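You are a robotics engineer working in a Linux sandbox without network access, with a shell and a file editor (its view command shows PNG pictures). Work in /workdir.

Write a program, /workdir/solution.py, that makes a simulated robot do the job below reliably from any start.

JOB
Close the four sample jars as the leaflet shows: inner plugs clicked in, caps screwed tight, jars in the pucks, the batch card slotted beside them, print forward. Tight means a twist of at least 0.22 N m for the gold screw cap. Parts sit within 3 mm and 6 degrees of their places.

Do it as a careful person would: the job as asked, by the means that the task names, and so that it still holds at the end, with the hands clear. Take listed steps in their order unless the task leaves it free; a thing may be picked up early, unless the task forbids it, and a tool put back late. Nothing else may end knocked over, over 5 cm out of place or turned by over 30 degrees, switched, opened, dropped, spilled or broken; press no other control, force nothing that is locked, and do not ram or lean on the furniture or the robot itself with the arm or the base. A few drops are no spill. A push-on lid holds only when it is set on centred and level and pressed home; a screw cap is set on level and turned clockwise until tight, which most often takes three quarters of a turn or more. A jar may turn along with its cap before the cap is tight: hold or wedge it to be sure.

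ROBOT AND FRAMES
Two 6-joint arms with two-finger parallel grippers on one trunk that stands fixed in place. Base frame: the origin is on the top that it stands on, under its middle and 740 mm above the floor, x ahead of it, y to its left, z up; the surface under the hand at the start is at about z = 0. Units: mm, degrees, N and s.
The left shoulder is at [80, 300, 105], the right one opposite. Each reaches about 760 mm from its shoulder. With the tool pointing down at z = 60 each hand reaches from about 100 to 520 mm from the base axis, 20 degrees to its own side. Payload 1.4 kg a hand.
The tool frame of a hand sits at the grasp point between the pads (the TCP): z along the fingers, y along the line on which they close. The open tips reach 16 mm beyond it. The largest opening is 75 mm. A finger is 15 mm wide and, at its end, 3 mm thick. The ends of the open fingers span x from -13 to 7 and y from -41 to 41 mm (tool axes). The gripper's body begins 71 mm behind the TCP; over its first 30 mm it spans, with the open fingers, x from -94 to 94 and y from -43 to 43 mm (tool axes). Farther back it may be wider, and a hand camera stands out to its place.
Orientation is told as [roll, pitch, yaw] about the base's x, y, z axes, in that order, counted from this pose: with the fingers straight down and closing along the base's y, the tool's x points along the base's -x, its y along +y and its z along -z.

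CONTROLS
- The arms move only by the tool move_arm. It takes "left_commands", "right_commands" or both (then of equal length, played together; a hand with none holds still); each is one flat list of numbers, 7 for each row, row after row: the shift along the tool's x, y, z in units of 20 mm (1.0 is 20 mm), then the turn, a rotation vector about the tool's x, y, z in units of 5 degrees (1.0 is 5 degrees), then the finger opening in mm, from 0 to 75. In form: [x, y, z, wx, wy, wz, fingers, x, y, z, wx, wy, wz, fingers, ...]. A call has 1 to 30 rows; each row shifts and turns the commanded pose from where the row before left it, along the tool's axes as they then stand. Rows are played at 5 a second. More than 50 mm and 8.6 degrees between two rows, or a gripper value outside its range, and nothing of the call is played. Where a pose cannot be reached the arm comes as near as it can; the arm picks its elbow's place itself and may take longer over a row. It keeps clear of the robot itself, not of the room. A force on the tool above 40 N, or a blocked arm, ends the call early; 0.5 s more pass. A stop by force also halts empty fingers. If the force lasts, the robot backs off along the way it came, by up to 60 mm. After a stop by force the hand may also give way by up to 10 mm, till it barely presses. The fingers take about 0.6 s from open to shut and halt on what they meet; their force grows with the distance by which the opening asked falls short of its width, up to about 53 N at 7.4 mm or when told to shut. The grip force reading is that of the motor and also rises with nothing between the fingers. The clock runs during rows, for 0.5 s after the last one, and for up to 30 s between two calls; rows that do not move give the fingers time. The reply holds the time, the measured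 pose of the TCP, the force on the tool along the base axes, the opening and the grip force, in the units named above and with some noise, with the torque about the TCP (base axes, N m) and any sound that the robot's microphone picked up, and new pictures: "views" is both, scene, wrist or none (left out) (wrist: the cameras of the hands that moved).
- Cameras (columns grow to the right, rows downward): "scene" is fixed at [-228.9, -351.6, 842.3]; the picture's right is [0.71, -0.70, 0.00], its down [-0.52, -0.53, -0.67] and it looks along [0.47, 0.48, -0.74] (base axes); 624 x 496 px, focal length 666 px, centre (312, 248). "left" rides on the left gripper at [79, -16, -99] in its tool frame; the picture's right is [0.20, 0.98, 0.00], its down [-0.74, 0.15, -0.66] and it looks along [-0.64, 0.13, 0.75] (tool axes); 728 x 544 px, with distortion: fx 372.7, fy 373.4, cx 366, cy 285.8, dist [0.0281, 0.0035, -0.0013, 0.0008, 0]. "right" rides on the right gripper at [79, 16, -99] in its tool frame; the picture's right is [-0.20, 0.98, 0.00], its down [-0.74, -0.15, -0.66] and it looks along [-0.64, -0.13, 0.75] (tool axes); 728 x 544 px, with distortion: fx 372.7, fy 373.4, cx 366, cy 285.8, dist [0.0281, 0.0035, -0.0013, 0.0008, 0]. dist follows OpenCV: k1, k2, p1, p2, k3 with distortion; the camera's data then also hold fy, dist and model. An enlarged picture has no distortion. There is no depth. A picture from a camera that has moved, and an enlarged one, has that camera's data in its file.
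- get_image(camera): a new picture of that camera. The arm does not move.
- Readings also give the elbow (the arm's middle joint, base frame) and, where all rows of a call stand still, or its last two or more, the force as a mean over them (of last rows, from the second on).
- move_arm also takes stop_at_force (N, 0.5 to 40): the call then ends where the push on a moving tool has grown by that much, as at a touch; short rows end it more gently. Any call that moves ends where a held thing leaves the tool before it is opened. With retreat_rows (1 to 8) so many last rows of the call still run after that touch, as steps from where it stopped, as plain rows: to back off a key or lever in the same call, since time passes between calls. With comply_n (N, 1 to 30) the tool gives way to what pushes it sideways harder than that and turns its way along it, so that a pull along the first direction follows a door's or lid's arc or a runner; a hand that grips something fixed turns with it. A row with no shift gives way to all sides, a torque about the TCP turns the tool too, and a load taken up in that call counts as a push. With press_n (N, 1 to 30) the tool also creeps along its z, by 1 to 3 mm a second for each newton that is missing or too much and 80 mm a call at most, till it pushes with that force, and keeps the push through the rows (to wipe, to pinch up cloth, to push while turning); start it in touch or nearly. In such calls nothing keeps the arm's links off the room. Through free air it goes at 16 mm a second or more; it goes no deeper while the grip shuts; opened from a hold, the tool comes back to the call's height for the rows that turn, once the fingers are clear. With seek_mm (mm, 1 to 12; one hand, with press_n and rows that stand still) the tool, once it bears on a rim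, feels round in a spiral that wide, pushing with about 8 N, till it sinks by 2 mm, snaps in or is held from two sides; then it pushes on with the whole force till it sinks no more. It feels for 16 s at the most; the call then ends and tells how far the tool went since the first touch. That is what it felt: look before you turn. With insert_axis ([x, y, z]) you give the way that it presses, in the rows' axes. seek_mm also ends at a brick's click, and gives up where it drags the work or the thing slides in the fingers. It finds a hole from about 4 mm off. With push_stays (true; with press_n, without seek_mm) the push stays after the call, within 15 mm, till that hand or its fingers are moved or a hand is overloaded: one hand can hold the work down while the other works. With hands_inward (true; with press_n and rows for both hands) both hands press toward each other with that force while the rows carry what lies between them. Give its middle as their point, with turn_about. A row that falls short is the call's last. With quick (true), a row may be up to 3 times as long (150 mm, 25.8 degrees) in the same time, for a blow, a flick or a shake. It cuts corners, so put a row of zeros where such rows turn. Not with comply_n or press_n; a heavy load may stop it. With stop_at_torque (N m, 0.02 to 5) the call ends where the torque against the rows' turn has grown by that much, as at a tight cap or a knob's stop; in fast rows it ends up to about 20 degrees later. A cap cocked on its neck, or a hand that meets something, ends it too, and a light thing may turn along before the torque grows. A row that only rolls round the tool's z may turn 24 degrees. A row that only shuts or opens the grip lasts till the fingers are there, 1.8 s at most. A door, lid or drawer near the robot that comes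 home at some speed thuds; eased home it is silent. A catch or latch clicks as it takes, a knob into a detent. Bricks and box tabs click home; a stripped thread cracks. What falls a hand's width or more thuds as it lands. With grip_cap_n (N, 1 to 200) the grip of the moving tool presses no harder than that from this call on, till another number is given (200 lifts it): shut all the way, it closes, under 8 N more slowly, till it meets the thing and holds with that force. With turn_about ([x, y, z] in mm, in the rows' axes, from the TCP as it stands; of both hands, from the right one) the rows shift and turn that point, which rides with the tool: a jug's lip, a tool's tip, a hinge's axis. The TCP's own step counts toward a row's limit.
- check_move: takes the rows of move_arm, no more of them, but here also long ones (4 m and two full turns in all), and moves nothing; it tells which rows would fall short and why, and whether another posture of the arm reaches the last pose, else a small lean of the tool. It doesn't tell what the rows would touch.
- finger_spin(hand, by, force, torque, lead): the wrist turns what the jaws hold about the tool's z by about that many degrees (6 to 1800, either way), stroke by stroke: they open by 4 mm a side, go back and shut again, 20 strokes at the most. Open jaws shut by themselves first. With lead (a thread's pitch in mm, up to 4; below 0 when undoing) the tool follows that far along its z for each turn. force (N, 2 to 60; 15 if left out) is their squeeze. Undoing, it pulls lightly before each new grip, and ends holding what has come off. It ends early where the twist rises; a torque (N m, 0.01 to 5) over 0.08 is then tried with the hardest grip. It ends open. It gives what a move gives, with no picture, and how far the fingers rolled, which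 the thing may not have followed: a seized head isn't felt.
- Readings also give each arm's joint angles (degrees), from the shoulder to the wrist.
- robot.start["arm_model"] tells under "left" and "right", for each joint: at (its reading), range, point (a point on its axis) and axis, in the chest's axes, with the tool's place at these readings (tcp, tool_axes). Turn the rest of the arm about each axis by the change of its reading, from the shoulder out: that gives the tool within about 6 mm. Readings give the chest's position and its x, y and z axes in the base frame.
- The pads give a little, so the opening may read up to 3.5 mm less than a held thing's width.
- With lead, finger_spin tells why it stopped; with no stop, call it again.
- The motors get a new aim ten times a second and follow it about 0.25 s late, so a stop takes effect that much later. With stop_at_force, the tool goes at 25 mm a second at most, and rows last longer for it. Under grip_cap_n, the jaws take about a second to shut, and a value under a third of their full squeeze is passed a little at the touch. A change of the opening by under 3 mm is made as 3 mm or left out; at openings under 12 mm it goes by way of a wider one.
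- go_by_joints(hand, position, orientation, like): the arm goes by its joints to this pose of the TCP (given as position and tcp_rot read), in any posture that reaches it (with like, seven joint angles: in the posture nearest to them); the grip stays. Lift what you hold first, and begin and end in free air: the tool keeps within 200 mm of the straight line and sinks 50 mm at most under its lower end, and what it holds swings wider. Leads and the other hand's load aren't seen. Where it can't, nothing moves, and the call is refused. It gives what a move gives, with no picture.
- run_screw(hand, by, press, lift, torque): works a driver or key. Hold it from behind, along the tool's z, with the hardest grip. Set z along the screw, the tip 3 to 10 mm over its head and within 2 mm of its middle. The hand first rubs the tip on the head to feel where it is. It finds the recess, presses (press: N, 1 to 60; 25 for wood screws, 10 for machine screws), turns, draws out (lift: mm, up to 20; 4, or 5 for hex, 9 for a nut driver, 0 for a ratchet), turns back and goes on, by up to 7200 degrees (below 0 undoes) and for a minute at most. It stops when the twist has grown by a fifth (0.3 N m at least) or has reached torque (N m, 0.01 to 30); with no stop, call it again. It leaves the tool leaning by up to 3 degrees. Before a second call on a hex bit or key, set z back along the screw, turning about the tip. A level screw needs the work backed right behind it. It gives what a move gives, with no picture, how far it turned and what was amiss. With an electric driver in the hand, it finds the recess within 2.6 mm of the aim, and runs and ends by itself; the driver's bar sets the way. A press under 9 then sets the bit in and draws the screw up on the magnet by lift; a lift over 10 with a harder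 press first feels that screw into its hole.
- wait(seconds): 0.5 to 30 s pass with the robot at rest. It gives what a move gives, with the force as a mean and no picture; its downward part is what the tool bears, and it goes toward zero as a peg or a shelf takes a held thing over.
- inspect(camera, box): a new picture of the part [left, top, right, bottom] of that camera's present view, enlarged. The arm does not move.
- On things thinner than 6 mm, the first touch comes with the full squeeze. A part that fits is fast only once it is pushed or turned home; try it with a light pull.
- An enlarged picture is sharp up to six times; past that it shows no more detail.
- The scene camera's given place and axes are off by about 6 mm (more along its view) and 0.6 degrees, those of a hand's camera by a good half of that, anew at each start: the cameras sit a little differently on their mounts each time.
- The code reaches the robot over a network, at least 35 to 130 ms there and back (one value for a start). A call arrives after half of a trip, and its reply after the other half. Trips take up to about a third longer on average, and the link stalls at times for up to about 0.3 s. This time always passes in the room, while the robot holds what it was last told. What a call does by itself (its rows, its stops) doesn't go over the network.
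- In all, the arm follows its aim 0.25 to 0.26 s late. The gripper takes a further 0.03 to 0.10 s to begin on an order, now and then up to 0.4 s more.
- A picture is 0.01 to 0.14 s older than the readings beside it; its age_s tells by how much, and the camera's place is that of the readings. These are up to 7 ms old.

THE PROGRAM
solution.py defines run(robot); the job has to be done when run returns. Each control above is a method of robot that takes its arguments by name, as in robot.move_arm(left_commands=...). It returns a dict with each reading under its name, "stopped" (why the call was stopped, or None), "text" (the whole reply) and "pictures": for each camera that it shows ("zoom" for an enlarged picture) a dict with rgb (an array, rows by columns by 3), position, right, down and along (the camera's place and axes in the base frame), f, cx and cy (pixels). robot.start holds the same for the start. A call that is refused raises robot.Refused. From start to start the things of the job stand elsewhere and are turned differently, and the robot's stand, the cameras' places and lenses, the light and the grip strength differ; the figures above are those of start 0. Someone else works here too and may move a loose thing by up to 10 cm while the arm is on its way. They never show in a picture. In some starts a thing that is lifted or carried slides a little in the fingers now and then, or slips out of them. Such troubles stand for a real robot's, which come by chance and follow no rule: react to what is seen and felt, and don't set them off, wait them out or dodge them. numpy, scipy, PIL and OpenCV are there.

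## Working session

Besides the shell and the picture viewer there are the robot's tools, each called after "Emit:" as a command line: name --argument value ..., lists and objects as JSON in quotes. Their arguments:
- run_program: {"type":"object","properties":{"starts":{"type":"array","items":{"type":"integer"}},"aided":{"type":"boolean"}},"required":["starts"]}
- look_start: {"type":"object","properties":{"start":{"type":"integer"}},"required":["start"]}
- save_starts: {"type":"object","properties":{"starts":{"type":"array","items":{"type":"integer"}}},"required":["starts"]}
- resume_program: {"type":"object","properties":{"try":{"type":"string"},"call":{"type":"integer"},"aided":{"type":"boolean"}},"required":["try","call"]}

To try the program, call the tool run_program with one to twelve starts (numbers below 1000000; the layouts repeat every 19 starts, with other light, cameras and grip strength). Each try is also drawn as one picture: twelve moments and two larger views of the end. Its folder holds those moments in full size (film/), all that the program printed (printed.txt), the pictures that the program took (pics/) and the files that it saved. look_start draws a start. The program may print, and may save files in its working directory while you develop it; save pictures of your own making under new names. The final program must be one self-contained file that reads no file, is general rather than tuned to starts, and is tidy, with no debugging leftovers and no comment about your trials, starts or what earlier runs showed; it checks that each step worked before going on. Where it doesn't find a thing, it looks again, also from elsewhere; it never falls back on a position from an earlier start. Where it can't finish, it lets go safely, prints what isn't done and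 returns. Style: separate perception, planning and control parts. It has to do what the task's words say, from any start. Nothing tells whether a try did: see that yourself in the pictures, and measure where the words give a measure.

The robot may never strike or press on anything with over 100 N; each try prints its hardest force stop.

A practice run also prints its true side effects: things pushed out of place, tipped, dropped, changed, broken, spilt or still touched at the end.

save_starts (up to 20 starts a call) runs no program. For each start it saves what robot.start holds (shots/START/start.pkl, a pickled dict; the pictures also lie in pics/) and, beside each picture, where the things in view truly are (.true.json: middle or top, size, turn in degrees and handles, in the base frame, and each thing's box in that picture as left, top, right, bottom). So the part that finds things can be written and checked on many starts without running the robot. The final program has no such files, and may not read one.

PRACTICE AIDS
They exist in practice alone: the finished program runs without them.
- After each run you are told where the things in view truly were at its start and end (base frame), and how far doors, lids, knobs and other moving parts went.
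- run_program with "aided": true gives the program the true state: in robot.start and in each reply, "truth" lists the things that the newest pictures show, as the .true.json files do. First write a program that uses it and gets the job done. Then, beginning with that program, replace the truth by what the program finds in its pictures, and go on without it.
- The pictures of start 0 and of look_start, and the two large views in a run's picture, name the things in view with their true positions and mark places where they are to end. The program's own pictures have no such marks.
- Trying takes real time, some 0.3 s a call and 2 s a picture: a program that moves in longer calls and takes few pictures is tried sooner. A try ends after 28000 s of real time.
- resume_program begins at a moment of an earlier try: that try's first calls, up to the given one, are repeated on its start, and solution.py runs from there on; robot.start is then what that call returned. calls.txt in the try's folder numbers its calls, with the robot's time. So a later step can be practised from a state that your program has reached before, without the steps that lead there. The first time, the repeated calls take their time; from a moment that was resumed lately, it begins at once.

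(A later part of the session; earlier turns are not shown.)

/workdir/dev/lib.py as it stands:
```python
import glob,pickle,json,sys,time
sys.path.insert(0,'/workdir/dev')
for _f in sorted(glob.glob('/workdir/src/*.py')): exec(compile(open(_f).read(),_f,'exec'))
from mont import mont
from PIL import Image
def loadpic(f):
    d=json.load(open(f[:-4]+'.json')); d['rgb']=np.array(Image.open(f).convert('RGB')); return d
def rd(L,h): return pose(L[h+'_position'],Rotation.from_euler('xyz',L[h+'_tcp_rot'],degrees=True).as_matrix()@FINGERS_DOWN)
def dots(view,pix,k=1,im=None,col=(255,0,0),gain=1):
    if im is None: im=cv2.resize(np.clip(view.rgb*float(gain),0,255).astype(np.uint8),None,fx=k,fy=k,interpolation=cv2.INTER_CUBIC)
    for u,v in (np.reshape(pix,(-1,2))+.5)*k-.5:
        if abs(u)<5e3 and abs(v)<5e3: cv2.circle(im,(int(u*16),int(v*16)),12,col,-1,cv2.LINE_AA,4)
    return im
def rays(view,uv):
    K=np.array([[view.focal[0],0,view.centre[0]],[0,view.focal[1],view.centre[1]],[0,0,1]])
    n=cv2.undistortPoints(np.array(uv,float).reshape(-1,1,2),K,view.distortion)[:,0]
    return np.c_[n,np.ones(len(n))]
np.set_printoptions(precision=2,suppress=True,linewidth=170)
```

```bash
cd /workdir && cat src/10_geometry.py src/40_calibration.py; cat dev/debug.py dev/resume.py dev/x_card.py dev/ed.py build.sh
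```

```text
import contextlib
import copy
import itertools
import math
from dataclasses import dataclass, field

import cv2
import numpy as np
from scipy.ndimage import gaussian_filter1d, map_coordinates, maximum_filter
from scipy.spatial.transform import Rotation

# =============================================================================
# Geometry (mm and degrees; a pose is a 4 x 4 matrix, a twist is shift + turn)
# =============================================================================

UP = np.array([0.0, 0.0, 1.0])
FINGERS_DOWN = np.diag([-1.0, 1.0, -1.0])


def turn(vector):
    """Rotation matrix of a rotation vector."""
    return cv2.Rodrigues(np.radians(np.asarray(vector, float)))[0]


def turn_vector(matrix):
    return np.degrees(Rotation.from_matrix(matrix).as_rotvec())


def pose(position=(0, 0, 0), rotation=None):
    result = np.eye(4)
    result[:3, 3] = position
    if rotation is not None:
        result[:3, :3] = rotation
    return result


def inverse(a):
    return pose(-a[:3, :3].T @ a[:3, 3], a[:3, :3].T)


def apply(a, points):
    return np.asarray(points, float) @ a[:3, :3].T + a[:3, 3]


def shifted(a, shift):
    return pose(a[:3, 3] + shift, a[:3, :3])


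def raised(a, height):
    return shifted(a, height * UP)


def twist_pose(twist):
    return pose(twist[:3], turn(twist[3:]))


def twist_between(a, b):
    """The twist, in the axes of pose a, that leads to pose b."""
    step = inverse(a) @ b
    return np.r_[step[:3, 3], turn_vector(step[:3, :3])]


def distance_and_angle(a, b):
    twist = twist_between(a, b)
    return np.linalg.norm(twist[:3]), np.linalg.norm(twist[3:])


def twist_transfer(a):
    """Matrix that rewrites a small twist of frame a as one of its parent frame."""
    rotation = a[:3, :3]
    result = np.zeros((6, 6))
    result[:3, :3] = result[3:, 3:] = rotation
    result[:3, 3:] = np.radians(np.cross(a[:3, 3], rotation.T).T)
    return result


def turned_about(a, point, vector):
    """Pose a, turned about a point; the point and the rotation vector are in the parent frame."""
    rotation = turn(vector)
    return pose(point + rotation @ (a[:3, 3] - point), rotation @ a[:3, :3])


def hand_rotation(heading, lean):
    """Fingers down, hand turned to a heading, fingertips swung forward by the lean."""
    return turn([0, 0, heading]) @ turn([0, -lean, 0]) @ FINGERS_DOWN


def bearing(vector):
    return math.degrees(math.atan2(vector[1], vector[0]))


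def direction(angle):
    return np.array([math.cos(math.radians(angle)), math.sin(math.radians(angle)), 0.0])


def wrapped(angle):
    return (angle + 180.0) % 360.0 - 180.0


def tilt_of(a):
    return math.degrees(math.acos(np.clip(a[2, 2], -1, 1)))


def levelled(a, height):
    """Pose a set upright, with its origin at a height."""
    return pose([a[0, 3], a[1, 3], height], turn([0, 0, bearing(a[:3, 0])]))


def gap(a, b):
    """Horizontal distance between two points."""
    return math.hypot(a[0] - b[0], a[1] - b[1])


def distances_to_segment(points, first, last):
    share = np.clip((points - first) @ (last - first) / ((last - first) @ (last - first)), 0, 1)
    return np.linalg.norm(points - first - share[:, None] * (last - first), axis=1)


def spread(*deviations):
    """Covariance with these standard deviations."""
    return np.diag(np.square(np.array(deviations, float)))


class Kinematics:
    """Forward and inverse kinematics of one arm, from the robot's own description."""

    JOINTS = [0, 1, 3, 4, 5, 6]

    def __init__(self, start, side):
        model = start["arm_model"][side]
        chest = pose(start["chest position"], np.array(start["chest axes"]).T)
        self.zero = np.array(model["at"])[self.JOINTS]
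        self.limits = np.array(model["range"])[self.JOINTS]
        self.points = apply(chest, np.array(model["point"])[self.JOINTS])
        axes = np.array(model["axis"])[self.JOINTS] @ chest[:3, :3].T
        self.axes = axes / np.linalg.norm(axes, axis=1)[:, None]
        tool_axes = Rotation.from_matrix(np.array(model["tool_axes"]).T).as_matrix()
        self.tool = chest @ pose(model["tcp"], tool_axes)
        self.base = self.points[0] * [1, 1, 0]
        self._measure_links()

    def _measure_links(self):
        """Link geometry in a reference posture: arm pointing ahead, wrist not swung aside."""
        self.reference = self.zero.copy()
        self.reference[0] -= (bearing(self.axes[1]) - 90.0) / self.axes[0, 2]
        self.reference[4] = self.limits[4].mean()
        tool, points, axes = self.chain(self.reference)
        centre = points[5] + axes[5] * ((points[4] - points[5]) @ axes[5])
        self.wrist_in_tool = apply(inverse(tool), centre)
        self.wrist_axes = np.array([axes[4], axes[1], np.cross(axes[4], axes[1])]).T
        self.roll_sign = np.sign(axes[5] @ self.wrist_axes[:, 2])
        self.reference_rotation = tool[:3, :3]
        plane = [complex(p[2], p[0] - self.base[0]) for p in (*points[1:4], centre)]
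        self.shoulder, self.links = plane[0], np.diff(plane)

    def chain(self, angles):
        """The tool's pose, and a point on and the direction of each joint's axis."""
        moved, points, axes = np.eye(4), [], []
        for point, axis, change in zip(self.points, self.axes, angles - self.zero):
            points.append(apply(moved, point))
            axes.append(moved[:3, :3] @ axis)
            moved = moved @ turned_about(np.eye(4), point, axis * change)
        return moved @ self.tool, np.array(points), np.array(axes)

    def solve(self, tool, zero_errors=0.0):
        """Joint angles for a tool pose (elbow up), and how many degrees they keep from their limits."""
        centre = apply(tool, self.wrist_in_tool) - self.base
        swing = bearing(centre)
        wrist = self.wrist_axes.T @ turn([0, 0, -swing]) @ tool[:3, :3] @ self.reference_rotation.T @ self.wrist_axes
        pitch = math.atan2(wrist[0, 2], wrist[2, 2])
        aside = math.asin(np.clip(-wrist[1, 2], -1, 1))
        roll = math.atan2(wrist[1, 0], wrist[1, 1])
        reach = complex(centre[2], math.hypot(centre[0], centre[1])) - self.shoulder - self.links[2] * np.exp(1j * pitch)
        upper, fore = abs(self.links[0]), abs(self.links[1])
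        cosine = (abs(reach) ** 2 - upper ** 2 - fore ** 2) / (2 * upper * fore)
        bend = math.acos(np.clip(cosine, -1, 1))
        upper_angle = np.angle(reach) - math.atan2(fore * math.sin(bend), upper + fore * math.cos(bend))
        first = upper_angle - np.angle(self.links[0])
        second = upper_angle + bend - np.angle(self.links[1])
        changes = np.degrees([0, first, second - first, pitch - second, aside, roll * self.roll_sign])
        changes[0] = swing * self.axes[0, 2]
        angles = wrapped(self.reference + changes - zero_errors)
        margin = min((angles - self.limits[:, 0]).min(), (self.limits[:, 1] - angles).min(), math.degrees(bend) - 18.0)
        return angles, margin if abs(cosine) <= 1 else -90.0


# ---------------------------------------------- where a hand and its camera truly are

class Calibration:
    """Kalman filter for the difference between an arm's readings and its true pose.

    The state holds the joints' zero errors, their sag under the arm's weight, their
    play, and small twists of the arm's base and of the hand on the wrist.
    """

    ZERO, SAG, PLAY, BASE, HAND = slice(0, 6), slice(6, 9), slice(9, 15), slice(15, 21), slice(21, 27)
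    PLAY_DEGREES = np.array([0.12, 0.08, 0.08, 0.15, 0.15, 0.15])

    def __init__(self, kinematics):
        self.kinematics = kinematics
        self.state = np.zeros(27)
        self.state[self.SAG] = 0.35, 0.35, 0.15
        self.covariance = spread(0.5, 0.5, 0.6, 3, 2, 2.5, 0.3, 0.3, 0.3, *self.PLAY_DEGREES,
                                 25, 25, 2.5, 0.3, 0.3, 2.5, 0.6, 0.6, 0.6, 0.4, 0.4, 0.4)
        self.angles = kinematics.zero.copy()

    def _joint_errors(self, angles, state):
        tool, points, axes = self.kinematics.chain(angles)
        masses = ((points[3], 1.0), ((points[5] + tool[:3, 3]) / 2, 1.0))
        errors = state[self.ZERO] + state[self.PLAY]
        for joint in (1, 2, 3):
            moment = sum(np.cross(at - points[joint], -mass * UP) @ axes[joint] for at, mass in masses)
            errors[joint] += state[self.SAG][joint - 1] * moment / (700.0, 500.0, 150.0)[joint - 1]
        return errors

    def _base(self, state):
        base = pose(self.kinematics.base)
        return base @ twist_pose(state[self.BASE]) @ inverse(base)

    def true_pose(self, reading, state=None):
        state = self.state if state is None else state
        angles = self.kinematics.solve(reading)[0]
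        tool = self.kinematics.chain(angles + self._joint_errors(angles, state))[0]
        return self._base(state) @ tool @ twist_pose(state[self.HAND])

    def reading_for(self, tool):
        """The pose that the arm has to read for the hand to be truly at `tool`."""
        reading = tool
        for _ in range(3):
            reading = reading @ inverse(self.true_pose(reading)) @ tool
        return reading

    def posture_for(self, tool):
        """Roughly the joint angles that put the hand truly at `tool`, and their margin."""
        unbent = inverse(self._base(self.state)) @ tool @ twist_pose(-self.state[self.HAND])
        return self.kinematics.solve(unbent, self.state[self.ZERO])

    def _sensitivity(self, reading):
        here = self.true_pose(reading)
        return np.array([twist_between(here, self.true_pose(reading, self.state + 0.01 * unit)) / 0.01
                         for unit in np.eye(len(self.state))]).T

    def uncertainty(self, reading, place):
        """Covariance of where the hand's camera will see a place, as a twist in that place's axes."""
        sensitivity = twist_transfer(inverse(place) @ self.true_pose(reading)) @ self._sensitivity(reading)
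        return sensitivity @ self.covariance @ sensitivity.T

    def moved_to(self, reading):
        """A joint that has turned may lie anywhere in its play again."""
        angles = self.kinematics.solve(reading)[0]
        kept = np.ones(len(self.state))
        kept[self.PLAY] = np.exp(-np.abs(angles - self.angles) / 12.0 - 0.02)
        self.angles = angles
        self.state *= kept
        self.covariance *= np.outer(kept, kept)
        self.covariance[self.PLAY, self.PLAY] += np.diag((1 - kept[self.PLAY] ** 2) * self.PLAY_DEGREES ** 2)

    def learn(self, reading, place, in_tool, information, least_error):
        """Take in that a known place was seen at a pose in the tool's frame.

        `information` is that of the fit and `least_error` the covariance of what a fit
        cannot tell, both in the place's axes.
        """
        information = information - information @ np.linalg.solve(information + np.linalg.inv(least_error), information)
        transfer = twist_transfer(inverse(in_tool))
        information = transfer.T @ information @ transfer
        prior, weight = self.state.copy(), np.linalg.inv(self.covariance)
        for _ in range(3):
            sensitivity = self._sensitivity(reading)
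            miss = twist_between(self.true_pose(reading), place @ inverse(in_tool))
            self.covariance = np.linalg.inv(weight + sensitivity.T @ information @ sensitivity)
            self.state = self.state + self.covariance @ (sensitivity.T @ information @ miss + weight @ (prior - self.state))


class HandView(View):
    """A picture of a hand's camera, placed in the world by that arm's calibration."""

    def __init__(self, picture, calibration, reading, tool_in_camera, width):
        super().__init__(picture)
        self.calibration, self.reading, self.tool_in_camera = calibration, reading, tool_in_camera
        self.hidden = hand_mask(self, tool_in_camera, width)
        self._place_camera()

    def _place_camera(self):
        self.tool = self.calibration.true_pose(self.reading)
        self.pose = self.tool @ inverse(self.tool_in_camera)

    def in_tool(self, fit):
        return inverse(self.tool_in_camera) @ fit.in_camera

    def measure(self, outline_for, place, slack, focus=(0, 0, 0)):
        """Fit a thing that stands about `slack` (deviations of a twist) from a place."""
        deviations = np.sqrt(np.diag(self.calibration.uncertainty(self.reading, place @ pose(focus))))
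        spans = np.clip(3 * np.hypot(deviations[:3], slack[:3]), 2.0, 24.0)
        covariance = 4 * self.calibration.uncertainty(self.reading, place) + spread(*slack)
        fitter, guess = EdgeFitter(self, outline_for), inverse(self.pose) @ place
        return fitter.refine(guess, covariance, fitter.search(guess, spans, spans.max() / 8))

    def measure_held(self, outline_for, in_tool, slack):
        """Fit a thing that the fingers hold: at a pose in the tool's frame, or slid by about `slack`."""
        fitter, guess, spans = EdgeFitter(self, outline_for), self.tool_in_camera @ in_tool, 2.5 * np.array(slack[:3])
        unmoved = fitter.refine(guess, spread(*slack) / 9.0, reaches=(3.0, 2.0, 2.0, 1.5))
        slid = fitter.refine(guess, spread(*slack), fitter.search(guess, spans, spans.max() / 8))
        return slid if slid.count > 1.08 * unmoved.count else unmoved

    def trust(self, fit, place, least_error, focus=(0, 0, 0)):
        """Correct the arm's calibration, given that the fitted thing truly stands at a place."""
        focus = pose(focus)
        transfer = twist_transfer(focus)
        self.calibration.learn(self.reading, place @ focus, self.in_tool(fit) @ focus,
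                               transfer.T @ fit.information @ transfer, spread(*least_error))
        self._place_camera()


# ---- dev only: tracing by wrapping
import pickle, time as _time, functools, traceback
np.set_printoptions(precision=1, suppress=True, linewidth=200)
_out = open("dev.txt", "w"); _L = [None]; _calls = [0]; _t0 = _time.time(); TRUTH = {}
_print = print
def say(*a):
    _print(f"[{_L[0].latest['t']:.0f} #{_calls[0]}]" if _L[0] else "", *a, file=_out); _out.flush()
def print(*a):
    say("PRINT", *a)
    if "tight at" not in str(a[0]): _print(*a)
def extra(L):
    keep = [l for l in L["text"].splitlines() if not l.startswith(("t:", "left_", "right_", "chest", "truth", "left joints allow", "right joints allow", "stops so far", "picture"))]
    return " / ".join(keep)[:300]
LOG = []
_call = Link.call
def _logged(self, control, **a):
    _L[0] = self; r = _call(self, control, **a); _calls[0] += 1
    if r.get("truth"): TRUTH["t"] = r["truth"]
    if control == "move_arm" and extra(r): say("   *", extra(r))
    LOG.append((control, a, {k: v for k, v in r.items() if k not in ("pictures", "truth")})); return r
Link.call = _logged
def tr(kind, at, within=45):
    T = [t for t in TRUTH.get("t", []) if t["name"].endswith(kind.name) and gap(t["centre"], at) < within]
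    return " ".join(f"T{[round(x) for x in t['centre'][:2]]}z{t['foot_top_z']}t{t['tilt']}y{t['yaw']:.0f}" for t in T)
_n = [0]; VIEWS = []
def wrap(cls, name, after=None, before=None):
    get = (lambda n: globals()[n]) if cls is None else (lambda n: getattr(cls, n))
    f = get(name)
    @functools.wraps(f)
    def g(*a, **k):
        if before: before(*a, **k)
        r = f(*a, **k)
        if after: after(r, *a, **k)
        return r
    if cls is None: globals()[name] = g
    else: setattr(cls, name, g)
_last = {}
def _fit(r, view, outline_for, *a, **k):
    _last["fit"] = r; _last["outline"] = outline_for
wrap(HandView, "measure", _fit); wrap(HandView, "measure_held", _fit)
def overlay(view, tag):
    fit = _last["fit"]; im = cv2.resize(view.rgb, None, fx=1.5, fy=1.5, interpolation=cv2.INTER_CUBIC)
    o = _last["outline"](inverse(fit.in_camera)[:3, 3]); pix = view.pixels(apply(fit.in_camera, o.points))
    for u, v in (pix[view.shows(pix)] + .5) * 1.5 - .5:
        cv2.circle(im, (int(u * 16), int(v * 16)), 10, (255, 0, 0), -1, cv2.LINE_AA, 4)
    cv2.imwrite(f"o{_calls[0]:04d}_{tag}.jpg", im[..., ::-1])
def sup(): return f"{_last['fit'].support:.2f}/{_last['fit'].count}"
def _look(view, arm):
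    _last["view"] = view
    VIEWS.append((_calls[0], arm.side, view.reading, arm.tool_in_camera, arm.width, arm.calibration.state.copy(), arm.calibration.covariance.copy(), None if arm.load is None else (arm.load.kind.name, arm.load.in_tool)))
wrap(Arm, "look", _look)
def things(scene): return " ".join(f"{t.kind.name}({t.position[0]:.0f},{t.position[1]:.0f},{t.position[2]:.0f})" for t in sorted(scene.things, key=lambda t: t.kind.name))
wrap(Scene, "acquire", lambda r, s, v: say("acquire", r, None if s.rack is None else s.rack[:2, 3], v.calibration.state[:6]))
wrap(Scene, "locate", lambda r, *a, **k: _last.update(rack=("R" if _last["fit"].good(.6, 70) or _last["fit"].good(.7, 35) else "r") + sup()))
wrap(Scene, "take_in", lambda r, s, v: say(" take_in", _last.get("rack"), [s.unaccounted(k) for k in KINDS]))
wrap(Hands, "survey", lambda r, h, *a: (say("things", things(h.scene)) if _last.get("things") != things(h.scene) and _last.get("n") != len(VIEWS) else None, _last.update(things=things(h.scene), n=len(VIEWS))), before=lambda h, *a: _last.update(n=len(VIEWS)))
wrap(Hands, "look_for", lambda r, h, *a: say("things", things(h.scene)))
wrap(Scene, "confirm", lambda r, s, v, t: (say("  confirm", t.kind.name, r, sup(), _last["rack"], t.position, "moved", t.position - _last["was"], tr(t.kind, t.position)), overlay(v, "confirm") if not r or t.kind is CARD else 0), before=lambda s, v, t: _last.update(was=t.position.copy()))
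wrap(Scene, "measure_seated", lambda r, s, v, k, i: (say("  seated", k.name, sup(), _last["rack"], None if r is None else twist_between(s.seat(k, i), r), tr(k, s.seat(k, i)[:3, 3])), overlay(v, "seated_" + k.name)))
def _held(r, view, outline, in_tool, slack):
    _last["held"] = f"{sup()} {twist_between(in_tool, view.in_tool(r))}"
    if r.support < 0.7 or slack[0] < 1: overlay(view, "held")
wrap(HandView, "measure_held", _held)
wrap(Hands, "watch_load", lambda r, h, arm: say("  held", _last["held"], _last["rack"], "w", arm.width, "at", apply(arm.held, [0, 0, arm.load.kind.height / 2]), f"t{tilt_of(arm.held):.0f}", tr(arm.load.kind, arm.held[:3, 3], 20)))
def lean_of(g): return -math.degrees(math.atan2(-g[0, 2], -g[2, 2])) if abs(g[1, 2]) < 1e-3 else math.degrees(math.acos(-g[2, 2]))
def _plan(ok, h, r):
    say("PLAN" if ok else "REFUSED", f"{r.arm.side} {r.thing.kind.name} {r.thing.position} -> {r.place[:3, 3]} merit {r.merit:.1f} lean {lean_of(r.stance.grip):.0f} grip {r.stance.grip[:3, 3]} heading {wrapped(bearing(-r.stance.tool()[:3, 0]) - bearing(r.thing.position - r.arm.foot)):.0f}", "" if ok else LOG[-1][2]["text"][:200])
wrap(Hands, "can_pick", _plan)
wrap(Hands, "take", lambda r, h, arm, t, part: say("  tips at", round(min(apply(arm.tool, TIP_CORNERS)[:, 2]) - part[2, 3], 1)))
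wrap(Hands, "shut_on", lambda r, h, arm, *a: say("  grip w", arm.width, arm.value("finger_force")))
wrap(Hands, "set_down_round", lambda r, h, arm, *a, **k: say("  down", twist_between(r.part, arm.tool @ arm.load.in_tool), arm.value("force")))
wrap(Hands, "insert_card", lambda r, j, arm, slot: say("  down", twist_between(slot, arm.tool @ arm.load.in_tool), arm.value("force")))
wrap(Job, "turn_cap", lambda r, j, arm, st, stroke, force, *a: say(f"  turn {stroke:.0f} F{np.linalg.norm(force):.0f}"))
wrap(Job, "feel_twist", lambda r, j, arm, st, angles, force, *a: say(f"  feel F{np.linalg.norm(force):.0f} twist {r:.2f}"))
wrap(Hands, "wiggle_down", before=lambda *a: say("  WIGGLE"))
wrap(Job, "straighten_plug", before=lambda *a: say("  STRAIGHTEN"))
wrap(Job, "stand_over", lambda r, j, kind, *a, **k: say("  stand_over", kind.name, r[0].side, f"lean {lean_of(r[1].grip):.0f} stroke {r[2]} merit {r[1].merit:.1f}"))
wrap(Link, "heard", lambda r, l, *a: say("  snap at", l.latest["left_force"], l.latest["right_force"]) if r else 0)
SNAPS = {}
def snapshot(j):
    sc = j.scene
    return copy.deepcopy(dict(
        arms=[dict(state=a.calibration.state, covariance=a.calibration.covariance, angles=a.calibration.angles, aim=a.aim, opening=a.opening, parked=a.parked, tool_in_camera=a.tool_in_camera,
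                   load=a.load and (a.load.kind.name, a.load.in_tool, a.load.origin)) for a in j.hands.arms],
        rack=sc.rack, things=[(t.kind.name, t.pose, t.quality) for t in sc.things], seated=[(k.name, i) for k, i in sc.seated], emptied=sc.emptied,
        latest={k: v for k, v in j.link.latest.items() if k not in ("pictures", "truth")}))
def _attempt(j, what, *a):
    say("==", what, f"real {_time.time() - _t0:.0f}"); SNAPS[_calls[0]] = (what, snapshot(j))
wrap(Job, "attempt", before=_attempt)
wrap(Hands, "recover", before=lambda h: say("  RECOVER"))
_run = run
def run(robot):
    try: _run(robot)
    except Exception: say(traceback.format_exc()); raise
    finally:
        say("END real", round(_time.time() - _t0)); pickle.dump((dict(robot.start, pictures=None), LOG, VIEWS, SNAPS), open("log.pkl", "wb"))


# ---- dev only: take up a logged run at the beginning of one of its attempts
import json as _json
from PIL import Image as _Image
def restore(robot, run, call):
    folder = f"/workdir/runs/{run}/"
    start, _, _, snaps = pickle.load(open(folder + "log.pkl", "rb"))
    what, s = snaps[call]
    start["pictures"] = {h: dict(_json.load(open(folder + f"pics/000_{h}.json")), rgb=np.array(_Image.open(folder + f"pics/000_{h}.png").convert("RGB"))) for h in ("left", "right")}
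    class Proxy:
        def __getattr__(self, name): return start if name == "start" else getattr(robot, name)
    job = Job(Proxy()); kinds = {k.name: k for k in KINDS}; sc = job.scene
    job.link.latest = s["latest"]; _L[0] = job.link; _calls[0] = call
    for arm, a in zip(job.hands.arms, s["arms"]):
        arm.calibration.state, arm.calibration.covariance, arm.calibration.angles = a["state"], a["covariance"], a["angles"]
        arm.aim, arm.opening, arm.parked, arm.tool_in_camera = a["aim"], a["opening"], a["parked"], a["tool_in_camera"]
        arm.load = a["load"] and Load(kinds[a["load"][0]], *a["load"][1:])
    sc.rack, sc.emptied = s["rack"], s["emptied"]
    sc.things = [Thing(kinds[k], p, q) for k, p, q in s["things"]]; sc.seated = [(kinds[k], i) for k, i in s["seated"]]
    say("RESUMED", what)
    return job
def experiment(f):
    global _run
    _run = f
@experiment
def _x(robot):
    job = restore(robot, "028_start32", 657); H = job.hands; slot = job.scene.seat(CARD, 0)
    arm = H.fetch(CARD, slot)
    for dx, dy in [(1.5, 0), (-1.5, 0), (3, 0), (-3, 0), (0, 1.5), (0, -1.5), (0, 3), (0, -3), (2, 2), (-2, -2), (2, -2), (-2, 2), (0, 0), (0, 0), (0, 0)]:
        stance = H.hold_over(arm, slot, CARD.entry + HOVER)
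        stance.part = slot @ pose([dx, dy, 0]); n = _calls[0]
        ok = H.lower_into(arm, stance.part, *card_path(arm, stance, [CARD.entry + 3.5, 10.0, 5.0, CARD.lowered_to], True))
        say("RESULT", dx, dy, ok, twist_between(slot, arm.held)[:3], _calls[0] - n)
        arm.move(raised(arm.tool, CARD.entry + HOVER + slot[2, 3] - arm.held[2, 3]), stride=6.0)
    job.attempt("card", job.slot_card); job.finish()
wrap(Arm, "push", lambda r, arm, tools, force, **k: say("      push", force, twist_between(_J[0].scene.seat(CARD, 0), arm.held)[:3]))
_J = []
wrap(Job, "__init__", lambda r, j, *a: _J.append(j))
def sub(f,a,b,n=1):
    s=open(f).read(); assert s.count(a)>=1,(f,a); open(f,'w').write(s.replace(a,b) if n==0 else s.replace(a,b,n))
def between(f,a,b,new):
    s=open(f).read(); i=s.index(a); j=s.index(b,i) if b else len(s); open(f,'w').write(s[:i]+new+s[j:])
G,V,K,C,S,P,A,H,J=[f'/workdir/src/{n}.py' for n in '10_geometry 20_vision 30_parts 40_calibration 50_scene 60_planning 70_arm 80_hands 90_job'.split()]
D='/workdir/dev/debug.py'
#!/bin/sh
# usage: sh build.sh [extra files appended for experiments]
cd /workdir && cat src/*.py "$@" > solution.py && python3 -c "import ast;ast.parse(open('solution.py').read())" && wc -l solution.py
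```

```bash
cd /workdir && sed -n '/== the batch card/,$p' runs/038_start47/dev.txt | cut -c1-260 | head -30; cat dev/plan_test.py; cat src/20_vision.py | sed -n 1,190p
```

```text
[861 #577] == the batch card real 928
[861 #578] PLAN left card [458.  -52.8  12. ] -> [422.1  78.1  12. ] merit 9.5 lean 20 grip [-0.  5. 45.] heading -7 
[867 #579]    * left hand out of reach, approached as far as the arm can: row 22 (row 22: the arm can't take that pose from this posture; short by 31.0 mm and 1.0 degrees)
[867 #579] PRINT the batch card: the left arm could not reach a pose
[867 #579]   RECOVER
[870 #582] PLAN left card [458.  -52.8  12. ] -> [422.1  78.1  12. ] merit 9.5 lean 20 grip [-0.  5. 45.] heading -7 
[872 #583]    * left hand out of reach, approached as far as the arm can: row 7 (row 7: the arm can't take that pose from this posture; short by 29.0 mm and 1.0 degrees)
[872 #583] PRINT the batch card: the left arm could not reach a pose
[872 #583]   RECOVER
[875 #586] PLAN left card [458.  -52.8  12. ] -> [422.1  78.1  12. ] merit 9.5 lean 20 grip [-0.  5. 45.] heading -7 
[877 #587]    * left hand out of reach, approached as far as the arm can: row 6 (row 6: the arm can't take that pose from this posture; short by 30.0 mm and 1.0 degrees)
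[877 #587] PRINT the batch card: the left arm could not reach a pose
[877 #587]   RECOVER
[880 #590] PLAN left card [458.  -52.8  12. ] -> [422.1  78.1  12. ] merit 9.5 lean 20 grip [-0.  5. 45.] heading -7 
[883 #591]    * left hand out of reach, approached as far as the arm can: row 7 (row 7: the arm can't take that pose from this posture; short by 29.0 mm and 1.0 degrees)
[883 #591] PRINT the batch card: the left arm could not reach a pose
[883 #591]   RECOVER
[885 #594] PLAN left card [458.  -52.8  12. ] -> [422.1  78.1  12. ] merit 9.5 lean 20 grip [-0.  5. 45.] heading -7 
[888 #595]    * left hand out of reach, approached as far as the arm can: row 6 (row 6: the arm can't take that pose from this posture; short by 31.0 mm and 1.0 degrees)
[888 #595] PRINT the batch card: the left arm could not reach a pose
[888 #595]   RECOVER
[891 #598] PLAN left card [458.  -52.8  12. ] -> [422.1  78.1  12. ] merit 9.5 lean 20 grip [-0.  5. 45.] heading -7 
[893 #599]    * left hand out of reach, approached as far as the arm can: row 6 (row 6: the arm can't take that pose from this posture; short by 29.0 mm and 1.0 degrees)
[893 #599] PRINT the batch card: the left arm could not reach a pose
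[893 #599]   RECOVER
[902 #602] PRINT Not done: the batch card (the left arm could not reach a pose)
[902 #602] END real 951
# offline: plan the whole job on the true layouts
from lib import *
class L:
    def __init__(s,st): s.latest=st
Arm.could_follow=lambda s,t: True
racks=pickle.load(open('racks.pkl','rb')) if glob.glob('racks.pkl') else None
def lean_of(g): return -math.degrees(math.atan2(-g[0,2],-g[2,2]))
def layout(n):
    st=pickle.load(open(f'../shots/{n}/start.pkl','rb')); T={}
    for f in glob.glob(f'../shots/{n}/**/*.true.json',recursive=True):
        for t in json.load(open(f))['things']: T[(t['name'],tuple(t['centre'][:2]))]=t
    sc=Scene(); sc.rack=racks[n]
    for t in T.values():
        for k in KINDS:
            if t['name'].endswith(k.name): sc.things.append(Thing(k,pose([*t['centre'][:2],k.stands_at],turn([0,0,t['yaw']+90 if k is CARD else 0])),1))
    return st,sc
if __name__=='__main__':
  for n in map(int,sys.argv[1:] or range(19)):
    st,sc=layout(n); arms=[Arm(L(st),h) for h in('left','right')]; out=[]; t0=time.time()
    miss=[sc.unaccounted(k) for k in KINDS]
    for k in KINDS:
        for i in range(k.count):
            seat=sc.seat(k,i)
            for _ in range(3):
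                if not sc.of_kind(k): out.append('?'); break
                tr=next(iter((card_transfers if k is CARD else round_transfers)(arms,sc,k,seat)),None)
                if tr is None: out.append(f'{k.name}:NONE'); break
                out.append(f"{k.name[0] if k is not CARD else 'CARD'}{tr.arm.side[0].upper()}{lean_of(tr.stance.grip) if k is not CARD else math.degrees(math.acos(-tr.stance.grip[2,2])):.0f}h{wrapped(bearing(-tr.stance.tool()[:3, 0]) - bearing(tr.thing.position - tr.arm.foot)):.0f}/{tr.stance.merit or tr.merit:.0f}"+('' if tr.place is seat else '>'))
                sc.take_away(tr.thing)
                if tr.place is seat: break
                sc.things.append(Thing(k,tr.place,1))
            sc.seated.append((k,i))
            if k is CAP:
                arm=min(arms,key=lambda a:gap(seat[:3,3],a.foot))
                ok=next(((s,l) for s,l in itertools.product((104.,80.,56.),(30,24)) if stances_at(arm,sc,seat,grip_in_part(k,l),k.grip_opening,finger_hover(k),s)),None)
                if ok!=(104.,30): out.append(f'[{ok}]')
    print(n,miss,' '.join(out),f'{time.time()-t0:.0f}s',flush=True)


# =============================================================================
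# Perception: pictures, outlines, and fitting one to the other
# =============================================================================

class View:
    """One picture with its lens and the pose that its camera is believed to have."""

    def __init__(self, picture):
        self.rgb = picture["rgb"]
        self.image = cv2.GaussianBlur(self.rgb.astype(np.float32), (0, 0), 0.7)
        self.size = np.array(self.rgb.shape[1::-1])
        self.focal = np.array([picture["f"], picture.get("fy", picture["f"])], float)
        self.centre = np.array([picture["cx"], picture["cy"]]) - 0.5
        self.distortion = np.array(picture.get("dist", [0] * 5), float)
        axes = np.array([picture["right"], picture["down"], picture["along"]]).T
        self.told_pose = pose(picture["position"], Rotation.from_matrix(axes).as_matrix())
        self.pose = self.told_pose
        self.hidden = np.zeros(self.rgb.shape[:2], bool)

    def pixels(self, local):
        """Pixels of points given in the camera's frame; points behind it land far outside."""
        depth = np.maximum(local[..., 2], 1.0)
        x, y = np.clip(local[..., 0] / depth, -3, 3), np.clip(local[..., 1] / depth, -3, 3)
        k1, k2, p1, p2 = self.distortion[:4]
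        r2 = x * x + y * y
        gain = 1 + k1 * r2 + k2 * r2 * r2
        bent = np.stack([x * gain + 2 * p1 * x * y + p2 * (r2 + 2 * x * x),
                         y * gain + p1 * (r2 + 2 * y * y) + 2 * p2 * x * y], -1)
        return np.where(local[..., 2:] > 1.0, bent * self.focal + self.centre, -1e4)

    def project(self, points):
        return self.pixels(apply(inverse(self.pose), points))

    def shows(self, pixels, border=2):
        """Which pixels lie in the picture and are not hidden by the camera's own hand."""
        inside = ((pixels >= border) & (pixels < self.size - 1 - border)).all(-1)
        index = np.clip(pixels, 0, self.size - 1).astype(int)
        return inside & ~self.hidden[index[..., 1], index[..., 0]]

    def sample(self, pixels):
        flat = pixels.reshape(-1, 2)[:, ::-1].T
        planes = [map_coordinates(self.image[..., c], flat, order=1, mode="nearest") for c in range(3)]
        return np.stack(planes, -1).reshape(pixels.shape[:-1] + (3,))

    def colours(self, points):
        """Colours at those of the points that the picture shows."""
        pixels = self.project(points)
        return self.sample(pixels[self.shows(pixels)])


@dataclass
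class Outline:
    """Points on a thing's visible edges.

    `across` points over the edge, along the surface; `step` is +1 where it gets
    brighter that way, -1 where it gets darker and 0 where either may happen.
    """
    points: np.ndarray
    along: np.ndarray
    across: np.ndarray
    step: np.ndarray

    @classmethod
    def joined(cls, parts):
        return cls(*(np.concatenate([getattr(p, name) for p in parts]) for name in cls.__annotations__))

    @classmethod
    def circle(cls, centre, radius, step=0, count=72):
        angles = (np.arange(count) + 0.5) * 2 * np.pi / count
        outward = np.c_[np.cos(angles), np.sin(angles), np.zeros(count)]
        return cls(np.add(centre, radius * outward), np.cross(UP, outward), outward, np.full(count, step))

    @classmethod
    def line(cls, first, last, across, step=0, spacing=2.5):
        span = np.subtract(last, first)
        count = max(2, round(np.linalg.norm(span) / spacing))
        points = first + np.linspace(0, 1, count)[:, None] * span
        along = np.tile(span / np.linalg.norm(span), (count, 1))
        return cls(points, along, np.tile(np.asarray(across, float), (count, 1)), np.full(count, step))

    def where(self, keep):
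        return Outline(self.points[keep], self.along[keep], self.across[keep], self.step[keep])

    def facing(self, eye, low, high=1.0):
        """The points whose `across` is turned toward the eye by a cosine between low and high."""
        toward = (eye - self.points) * [1, 1, 0]
        cosine = (toward * self.across).sum(1) / np.maximum(np.linalg.norm(toward, axis=1), 1e-6)
        return self.where((cosine >= low) & (cosine <= high))

    def clear_of(self, eye, cylinders):
        """The points that no upright cylinder (x, y, radius, bottom, top) hides from the eye."""
        keep = np.ones(len(self.points), bool)
        ray = eye - self.points
        flat = np.maximum((ray[:, :2] ** 2).sum(1), 1e-6)
        for x, y, radius, bottom, top in cylinders:
            enter, leave = [np.clip((z - self.points[:, 2]) / ray[:, 2], 0, 1) for z in (bottom, top)]
            offset = np.array([x, y]) - self.points[:, :2]
            nearest = np.clip((offset * ray[:, :2]).sum(1) / flat, enter, leave)
            keep &= (np.linalg.norm(offset - nearest[:, None] * ray[:, :2], axis=1) > radius) | (leave <= enter)
        return self.where(keep)


@dataclass
class Fit:
    """A thing's pose in the camera's frame, and how well the picture bears it out."""
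    in_camera: np.ndarray
    information: np.ndarray
    support: float
    count: int

    def good(self, support, count):
        return self.support >= support and self.count >= count


class EdgeFitter:
    """Moves an outline until it lies on the edges of a picture."""

    WEAKEST_EDGE = 1.5      # grey levels per pixel
    EDGE_NOISE = 0.35       # pixels
    INDEPENDENT_POINTS = 60

    def __init__(self, view, outline_for):
        """`outline_for(eye)` gives the outline as seen from a point in the thing's own frame."""
        self.view, self.outline_for = view, outline_for

    def _visible(self, in_camera):
        outline = self.outline_for(inverse(in_camera)[:3, 3])
        outline = outline.where(self.view.shows(self.view.pixels(apply(in_camera, outline.points)), border=4))
        at, ahead, beyond = [self.view.pixels(apply(in_camera, outline.points + 0.1 * offset))
                             for offset in (0.0, outline.along, outline.across)]
        normal = (ahead - at)[:, ::-1] * [1, -1]
        normal /= np.maximum(np.linalg.norm(normal, axis=1), 1e-9)[:, None]
        normal *= np.where(((beyond - at) * normal).sum(1) < 0, -1, 1)[:, None]
        return outline, at, normal

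    def _edge_strength(self, outline, at, normal, offsets):
        profile = self.view.sample(at[:, None] + normal[:, None] * offsets[None, :, None])
        spacing = offsets[1] - offsets[0]
        slope = gaussian_filter1d(profile, 0.5 / spacing, axis=1, order=1, mode="nearest") / spacing
        either_way = np.sqrt((slope ** 2).mean(2))
        return np.where(outline.step[:, None] == 0, either_way, slope.mean(2) * outline.step[:, None])

    def _jacobian(self, in_camera, points, normal):
        local = apply(in_camera, points)
        scaled = normal * self.view.focal / local[:, 2:]
        pull = np.c_[scaled, -(scaled * local[:, :2]).sum(1) / local[:, 2]] @ in_camera[:3, :3]
        return np.c_[pull, np.radians(np.cross(points, pull))]

    def search(self, guess, spans, stride):
        """The best of a grid of shifts of the guess, up to `spans` along the thing's axes."""
        outline, at, normal = self._visible(guess)
        if len(at) < 10:
            return guess
        grid = [np.arange(-(span // stride), span // stride + 1) * stride for span in spans]
        shifts = np.stack(np.meshgrid(*grid), -1).reshape(-1, 3)
        moves = self._jacobian(guess, outline.points, normal)[:, :3] @ shifts.T
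        reach = math.ceil(min(np.abs(moves).max(), 60.0)) + 2
        strength = self._edge_strength(outline, at, normal, np.arange(-reach, reach + 0.1, 0.5))
        strength = gaussian_filter1d(strength / (np.abs(strength) + 6.0), 1.5, axis=1)
        index = np.clip(np.round((moves + reach) * 2).astype(int), 0, strength.shape[1] - 1)
        return guess @ pose(shifts[np.take_along_axis(strength, index, 1).sum(0).argmax()])

    def refine(self, guess, covariance, first=None, reaches=(5.0, 4.0, 3.0, 2.0, 2.0, 1.5)):
        """Robust least squares on the edges near the outline; `covariance` is that of the guess."""
        current = guess if first is None else first
        prior = np.linalg.inv(covariance)
        for reach in reaches:
            outline, at, normal = self._visible(current)
            if len(at) < 10:
                return Fit(guess, np.zeros((6, 6)), 0.0, 0)
            offsets = np.arange(-reach - 0.75, reach + 0.8, 0.25)
            strength = self._edge_strength(outline, at, normal, offsets)
            peak = (strength[:, 1:-1] >= strength[:, :-2]) & (strength[:, 1:-1] > strength[:, 2:])
            merit = np.where(peak, strength[:, 1:-1], 0.0) * np.exp(-0.5 * (offsets[1:-1] / reach) ** 2)
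            found = merit.max(1) > self.WEAKEST_EDGE
            miss = offsets[1:-1][merit.argmax(1)]
            jacobian = self._jacobian(current, outline.points, normal)
            worth = found * min(1.0, self.INDEPENDENT_POINTS / max(found.sum(), 1)) / self.EDGE_NOISE ** 2
            back, change = twist_between(current, guess), np.zeros(6)
            for _ in range(4):
                weight = worth / (1 + ((miss - jacobian @ change) / (0.3 * reach)) ** 2)
                information = jacobian.T @ (jacobian * weight[:, None])
                change = np.linalg.solve(information + prior, jacobian.T @ (weight * miss) + prior @ back)
            current = current @ twist_pose(change)
        close = found & (np.abs(miss - jacobian @ change) < 0.8)
        return Fit(current, information, close.mean(), int(close.sum()))
```

```bash
cd /workdir && sed -n '/== the plug of puck 1/,/== the cap of puck 1/p' runs/038_start37/dev.txt | cut -c1-240 | grep -n -i -E "==|stand_over|\*|PRINT|snap" | head -50; cat dev/showlog.py
```

```text
1:[254 #159] == the plug of puck 1 real 349
12:[300 #196]   stand_over plug left lean 12 stroke 0.0 merit 14.0
14:[313 #202]    * heard: snap
15:[313 #202]   snap at [-2.1, -0.2, 30.6] [0.1, 0.6, 0.9]
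16:[315 #203] == the plug of puck 2 real 405
25:[346 #229]   stand_over plug left lean 12 stroke 0.0 merit 14.0
27:[360 #236]    * heard: snap
28:[360 #236]   snap at [-2.0, 0.4, 31.4] [-0.3, -0.4, 0.2]
29:[362 #237] == the plug of puck 3 real 451
38:[391 #262]   stand_over plug left lean 12 stroke 0.0 merit 14.0
40:[404 #268]    * heard: snap
41:[404 #268]   snap at [-1.5, 1.2, 31.4] [0.0, 0.4, 0.1]
42:[407 #269] == the plug of puck 4 real 497
51:[439 #296]   stand_over plug left lean 12 stroke 0.0 merit 11.6
53:[454 #304]    * heard: snap
54:[454 #304]   snap at [-3.2, 1.1, 29.7] [-0.9, 0.7, -0.1]
55:[457 #305]    * left hand out of reach, approached as far as the arm can: row 10 (row 10: joint 4 at its end (1 is at the shoulder); short by 5.0 mm and 0.0 degrees)
56:[457 #305] PRINT the plug of puck 4: the left arm could not reach a pose
58:[461 #308]   stand_over plug left lean 12 stroke 0.0 merit 11.6
60:[471 #315]    * left hand out of reach, approached as far as the arm can: row 1 (row 1: joint 4 at its end (1 is at the shoulder); short by 3.0 mm and 0.0 degrees)
61:[471 #315] PRINT the plug of puck 4: the left arm could not reach a pose
63:[475 #318]   stand_over plug left lean 12 stroke 0.0 merit 11.5
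65:[483 #323]    * left hand out of reach, approached as far as the arm can: row 1 (row 1: joint 4 at its end (1 is at the shoulder); short by 4.0 mm and 0.0 degrees)
66:[483 #323] PRINT the plug of puck 4: the left arm could not reach a pose
68:[488 #327]   stand_over plug left lean 19 stroke 0.0 merit 14.0
70:[510 #339] == the cap of puck 1 real 588
# usage: showlog.py run side first last
from lib import *
d=glob.glob(f'/workdir/runs/{sys.argv[1]}*')[0]; side=sys.argv[2]
LOG=pickle.load(open(d+'/log.pkl','rb'))[1]
for n in range(int(sys.argv[3]),int(sys.argv[4])+1):
    c,a,r=LOG[n-1]
    if c!='move_arm': print(n,c,r['text'][:150] if c=='check_move' else ''); continue
    s='left' if 'left_commands' in a else 'right'
    rows=np.array(a[s+'_commands']).reshape(-1,7); R=rd(r,s)[:3,:3]
    print(n,s[0],f"t{r['t']:.1f} rows{len(rows)} d",R@rows[:,:3].sum(0)*20,'rot',rows[:,3:6].sum(0)*5,'f',rows[-1,6],'| pos',r[s+'_position'],'F',r[s+'_force'],'w',r[s+'_width'],r[s+'_finger_force'],r['stopped'] or '')
```

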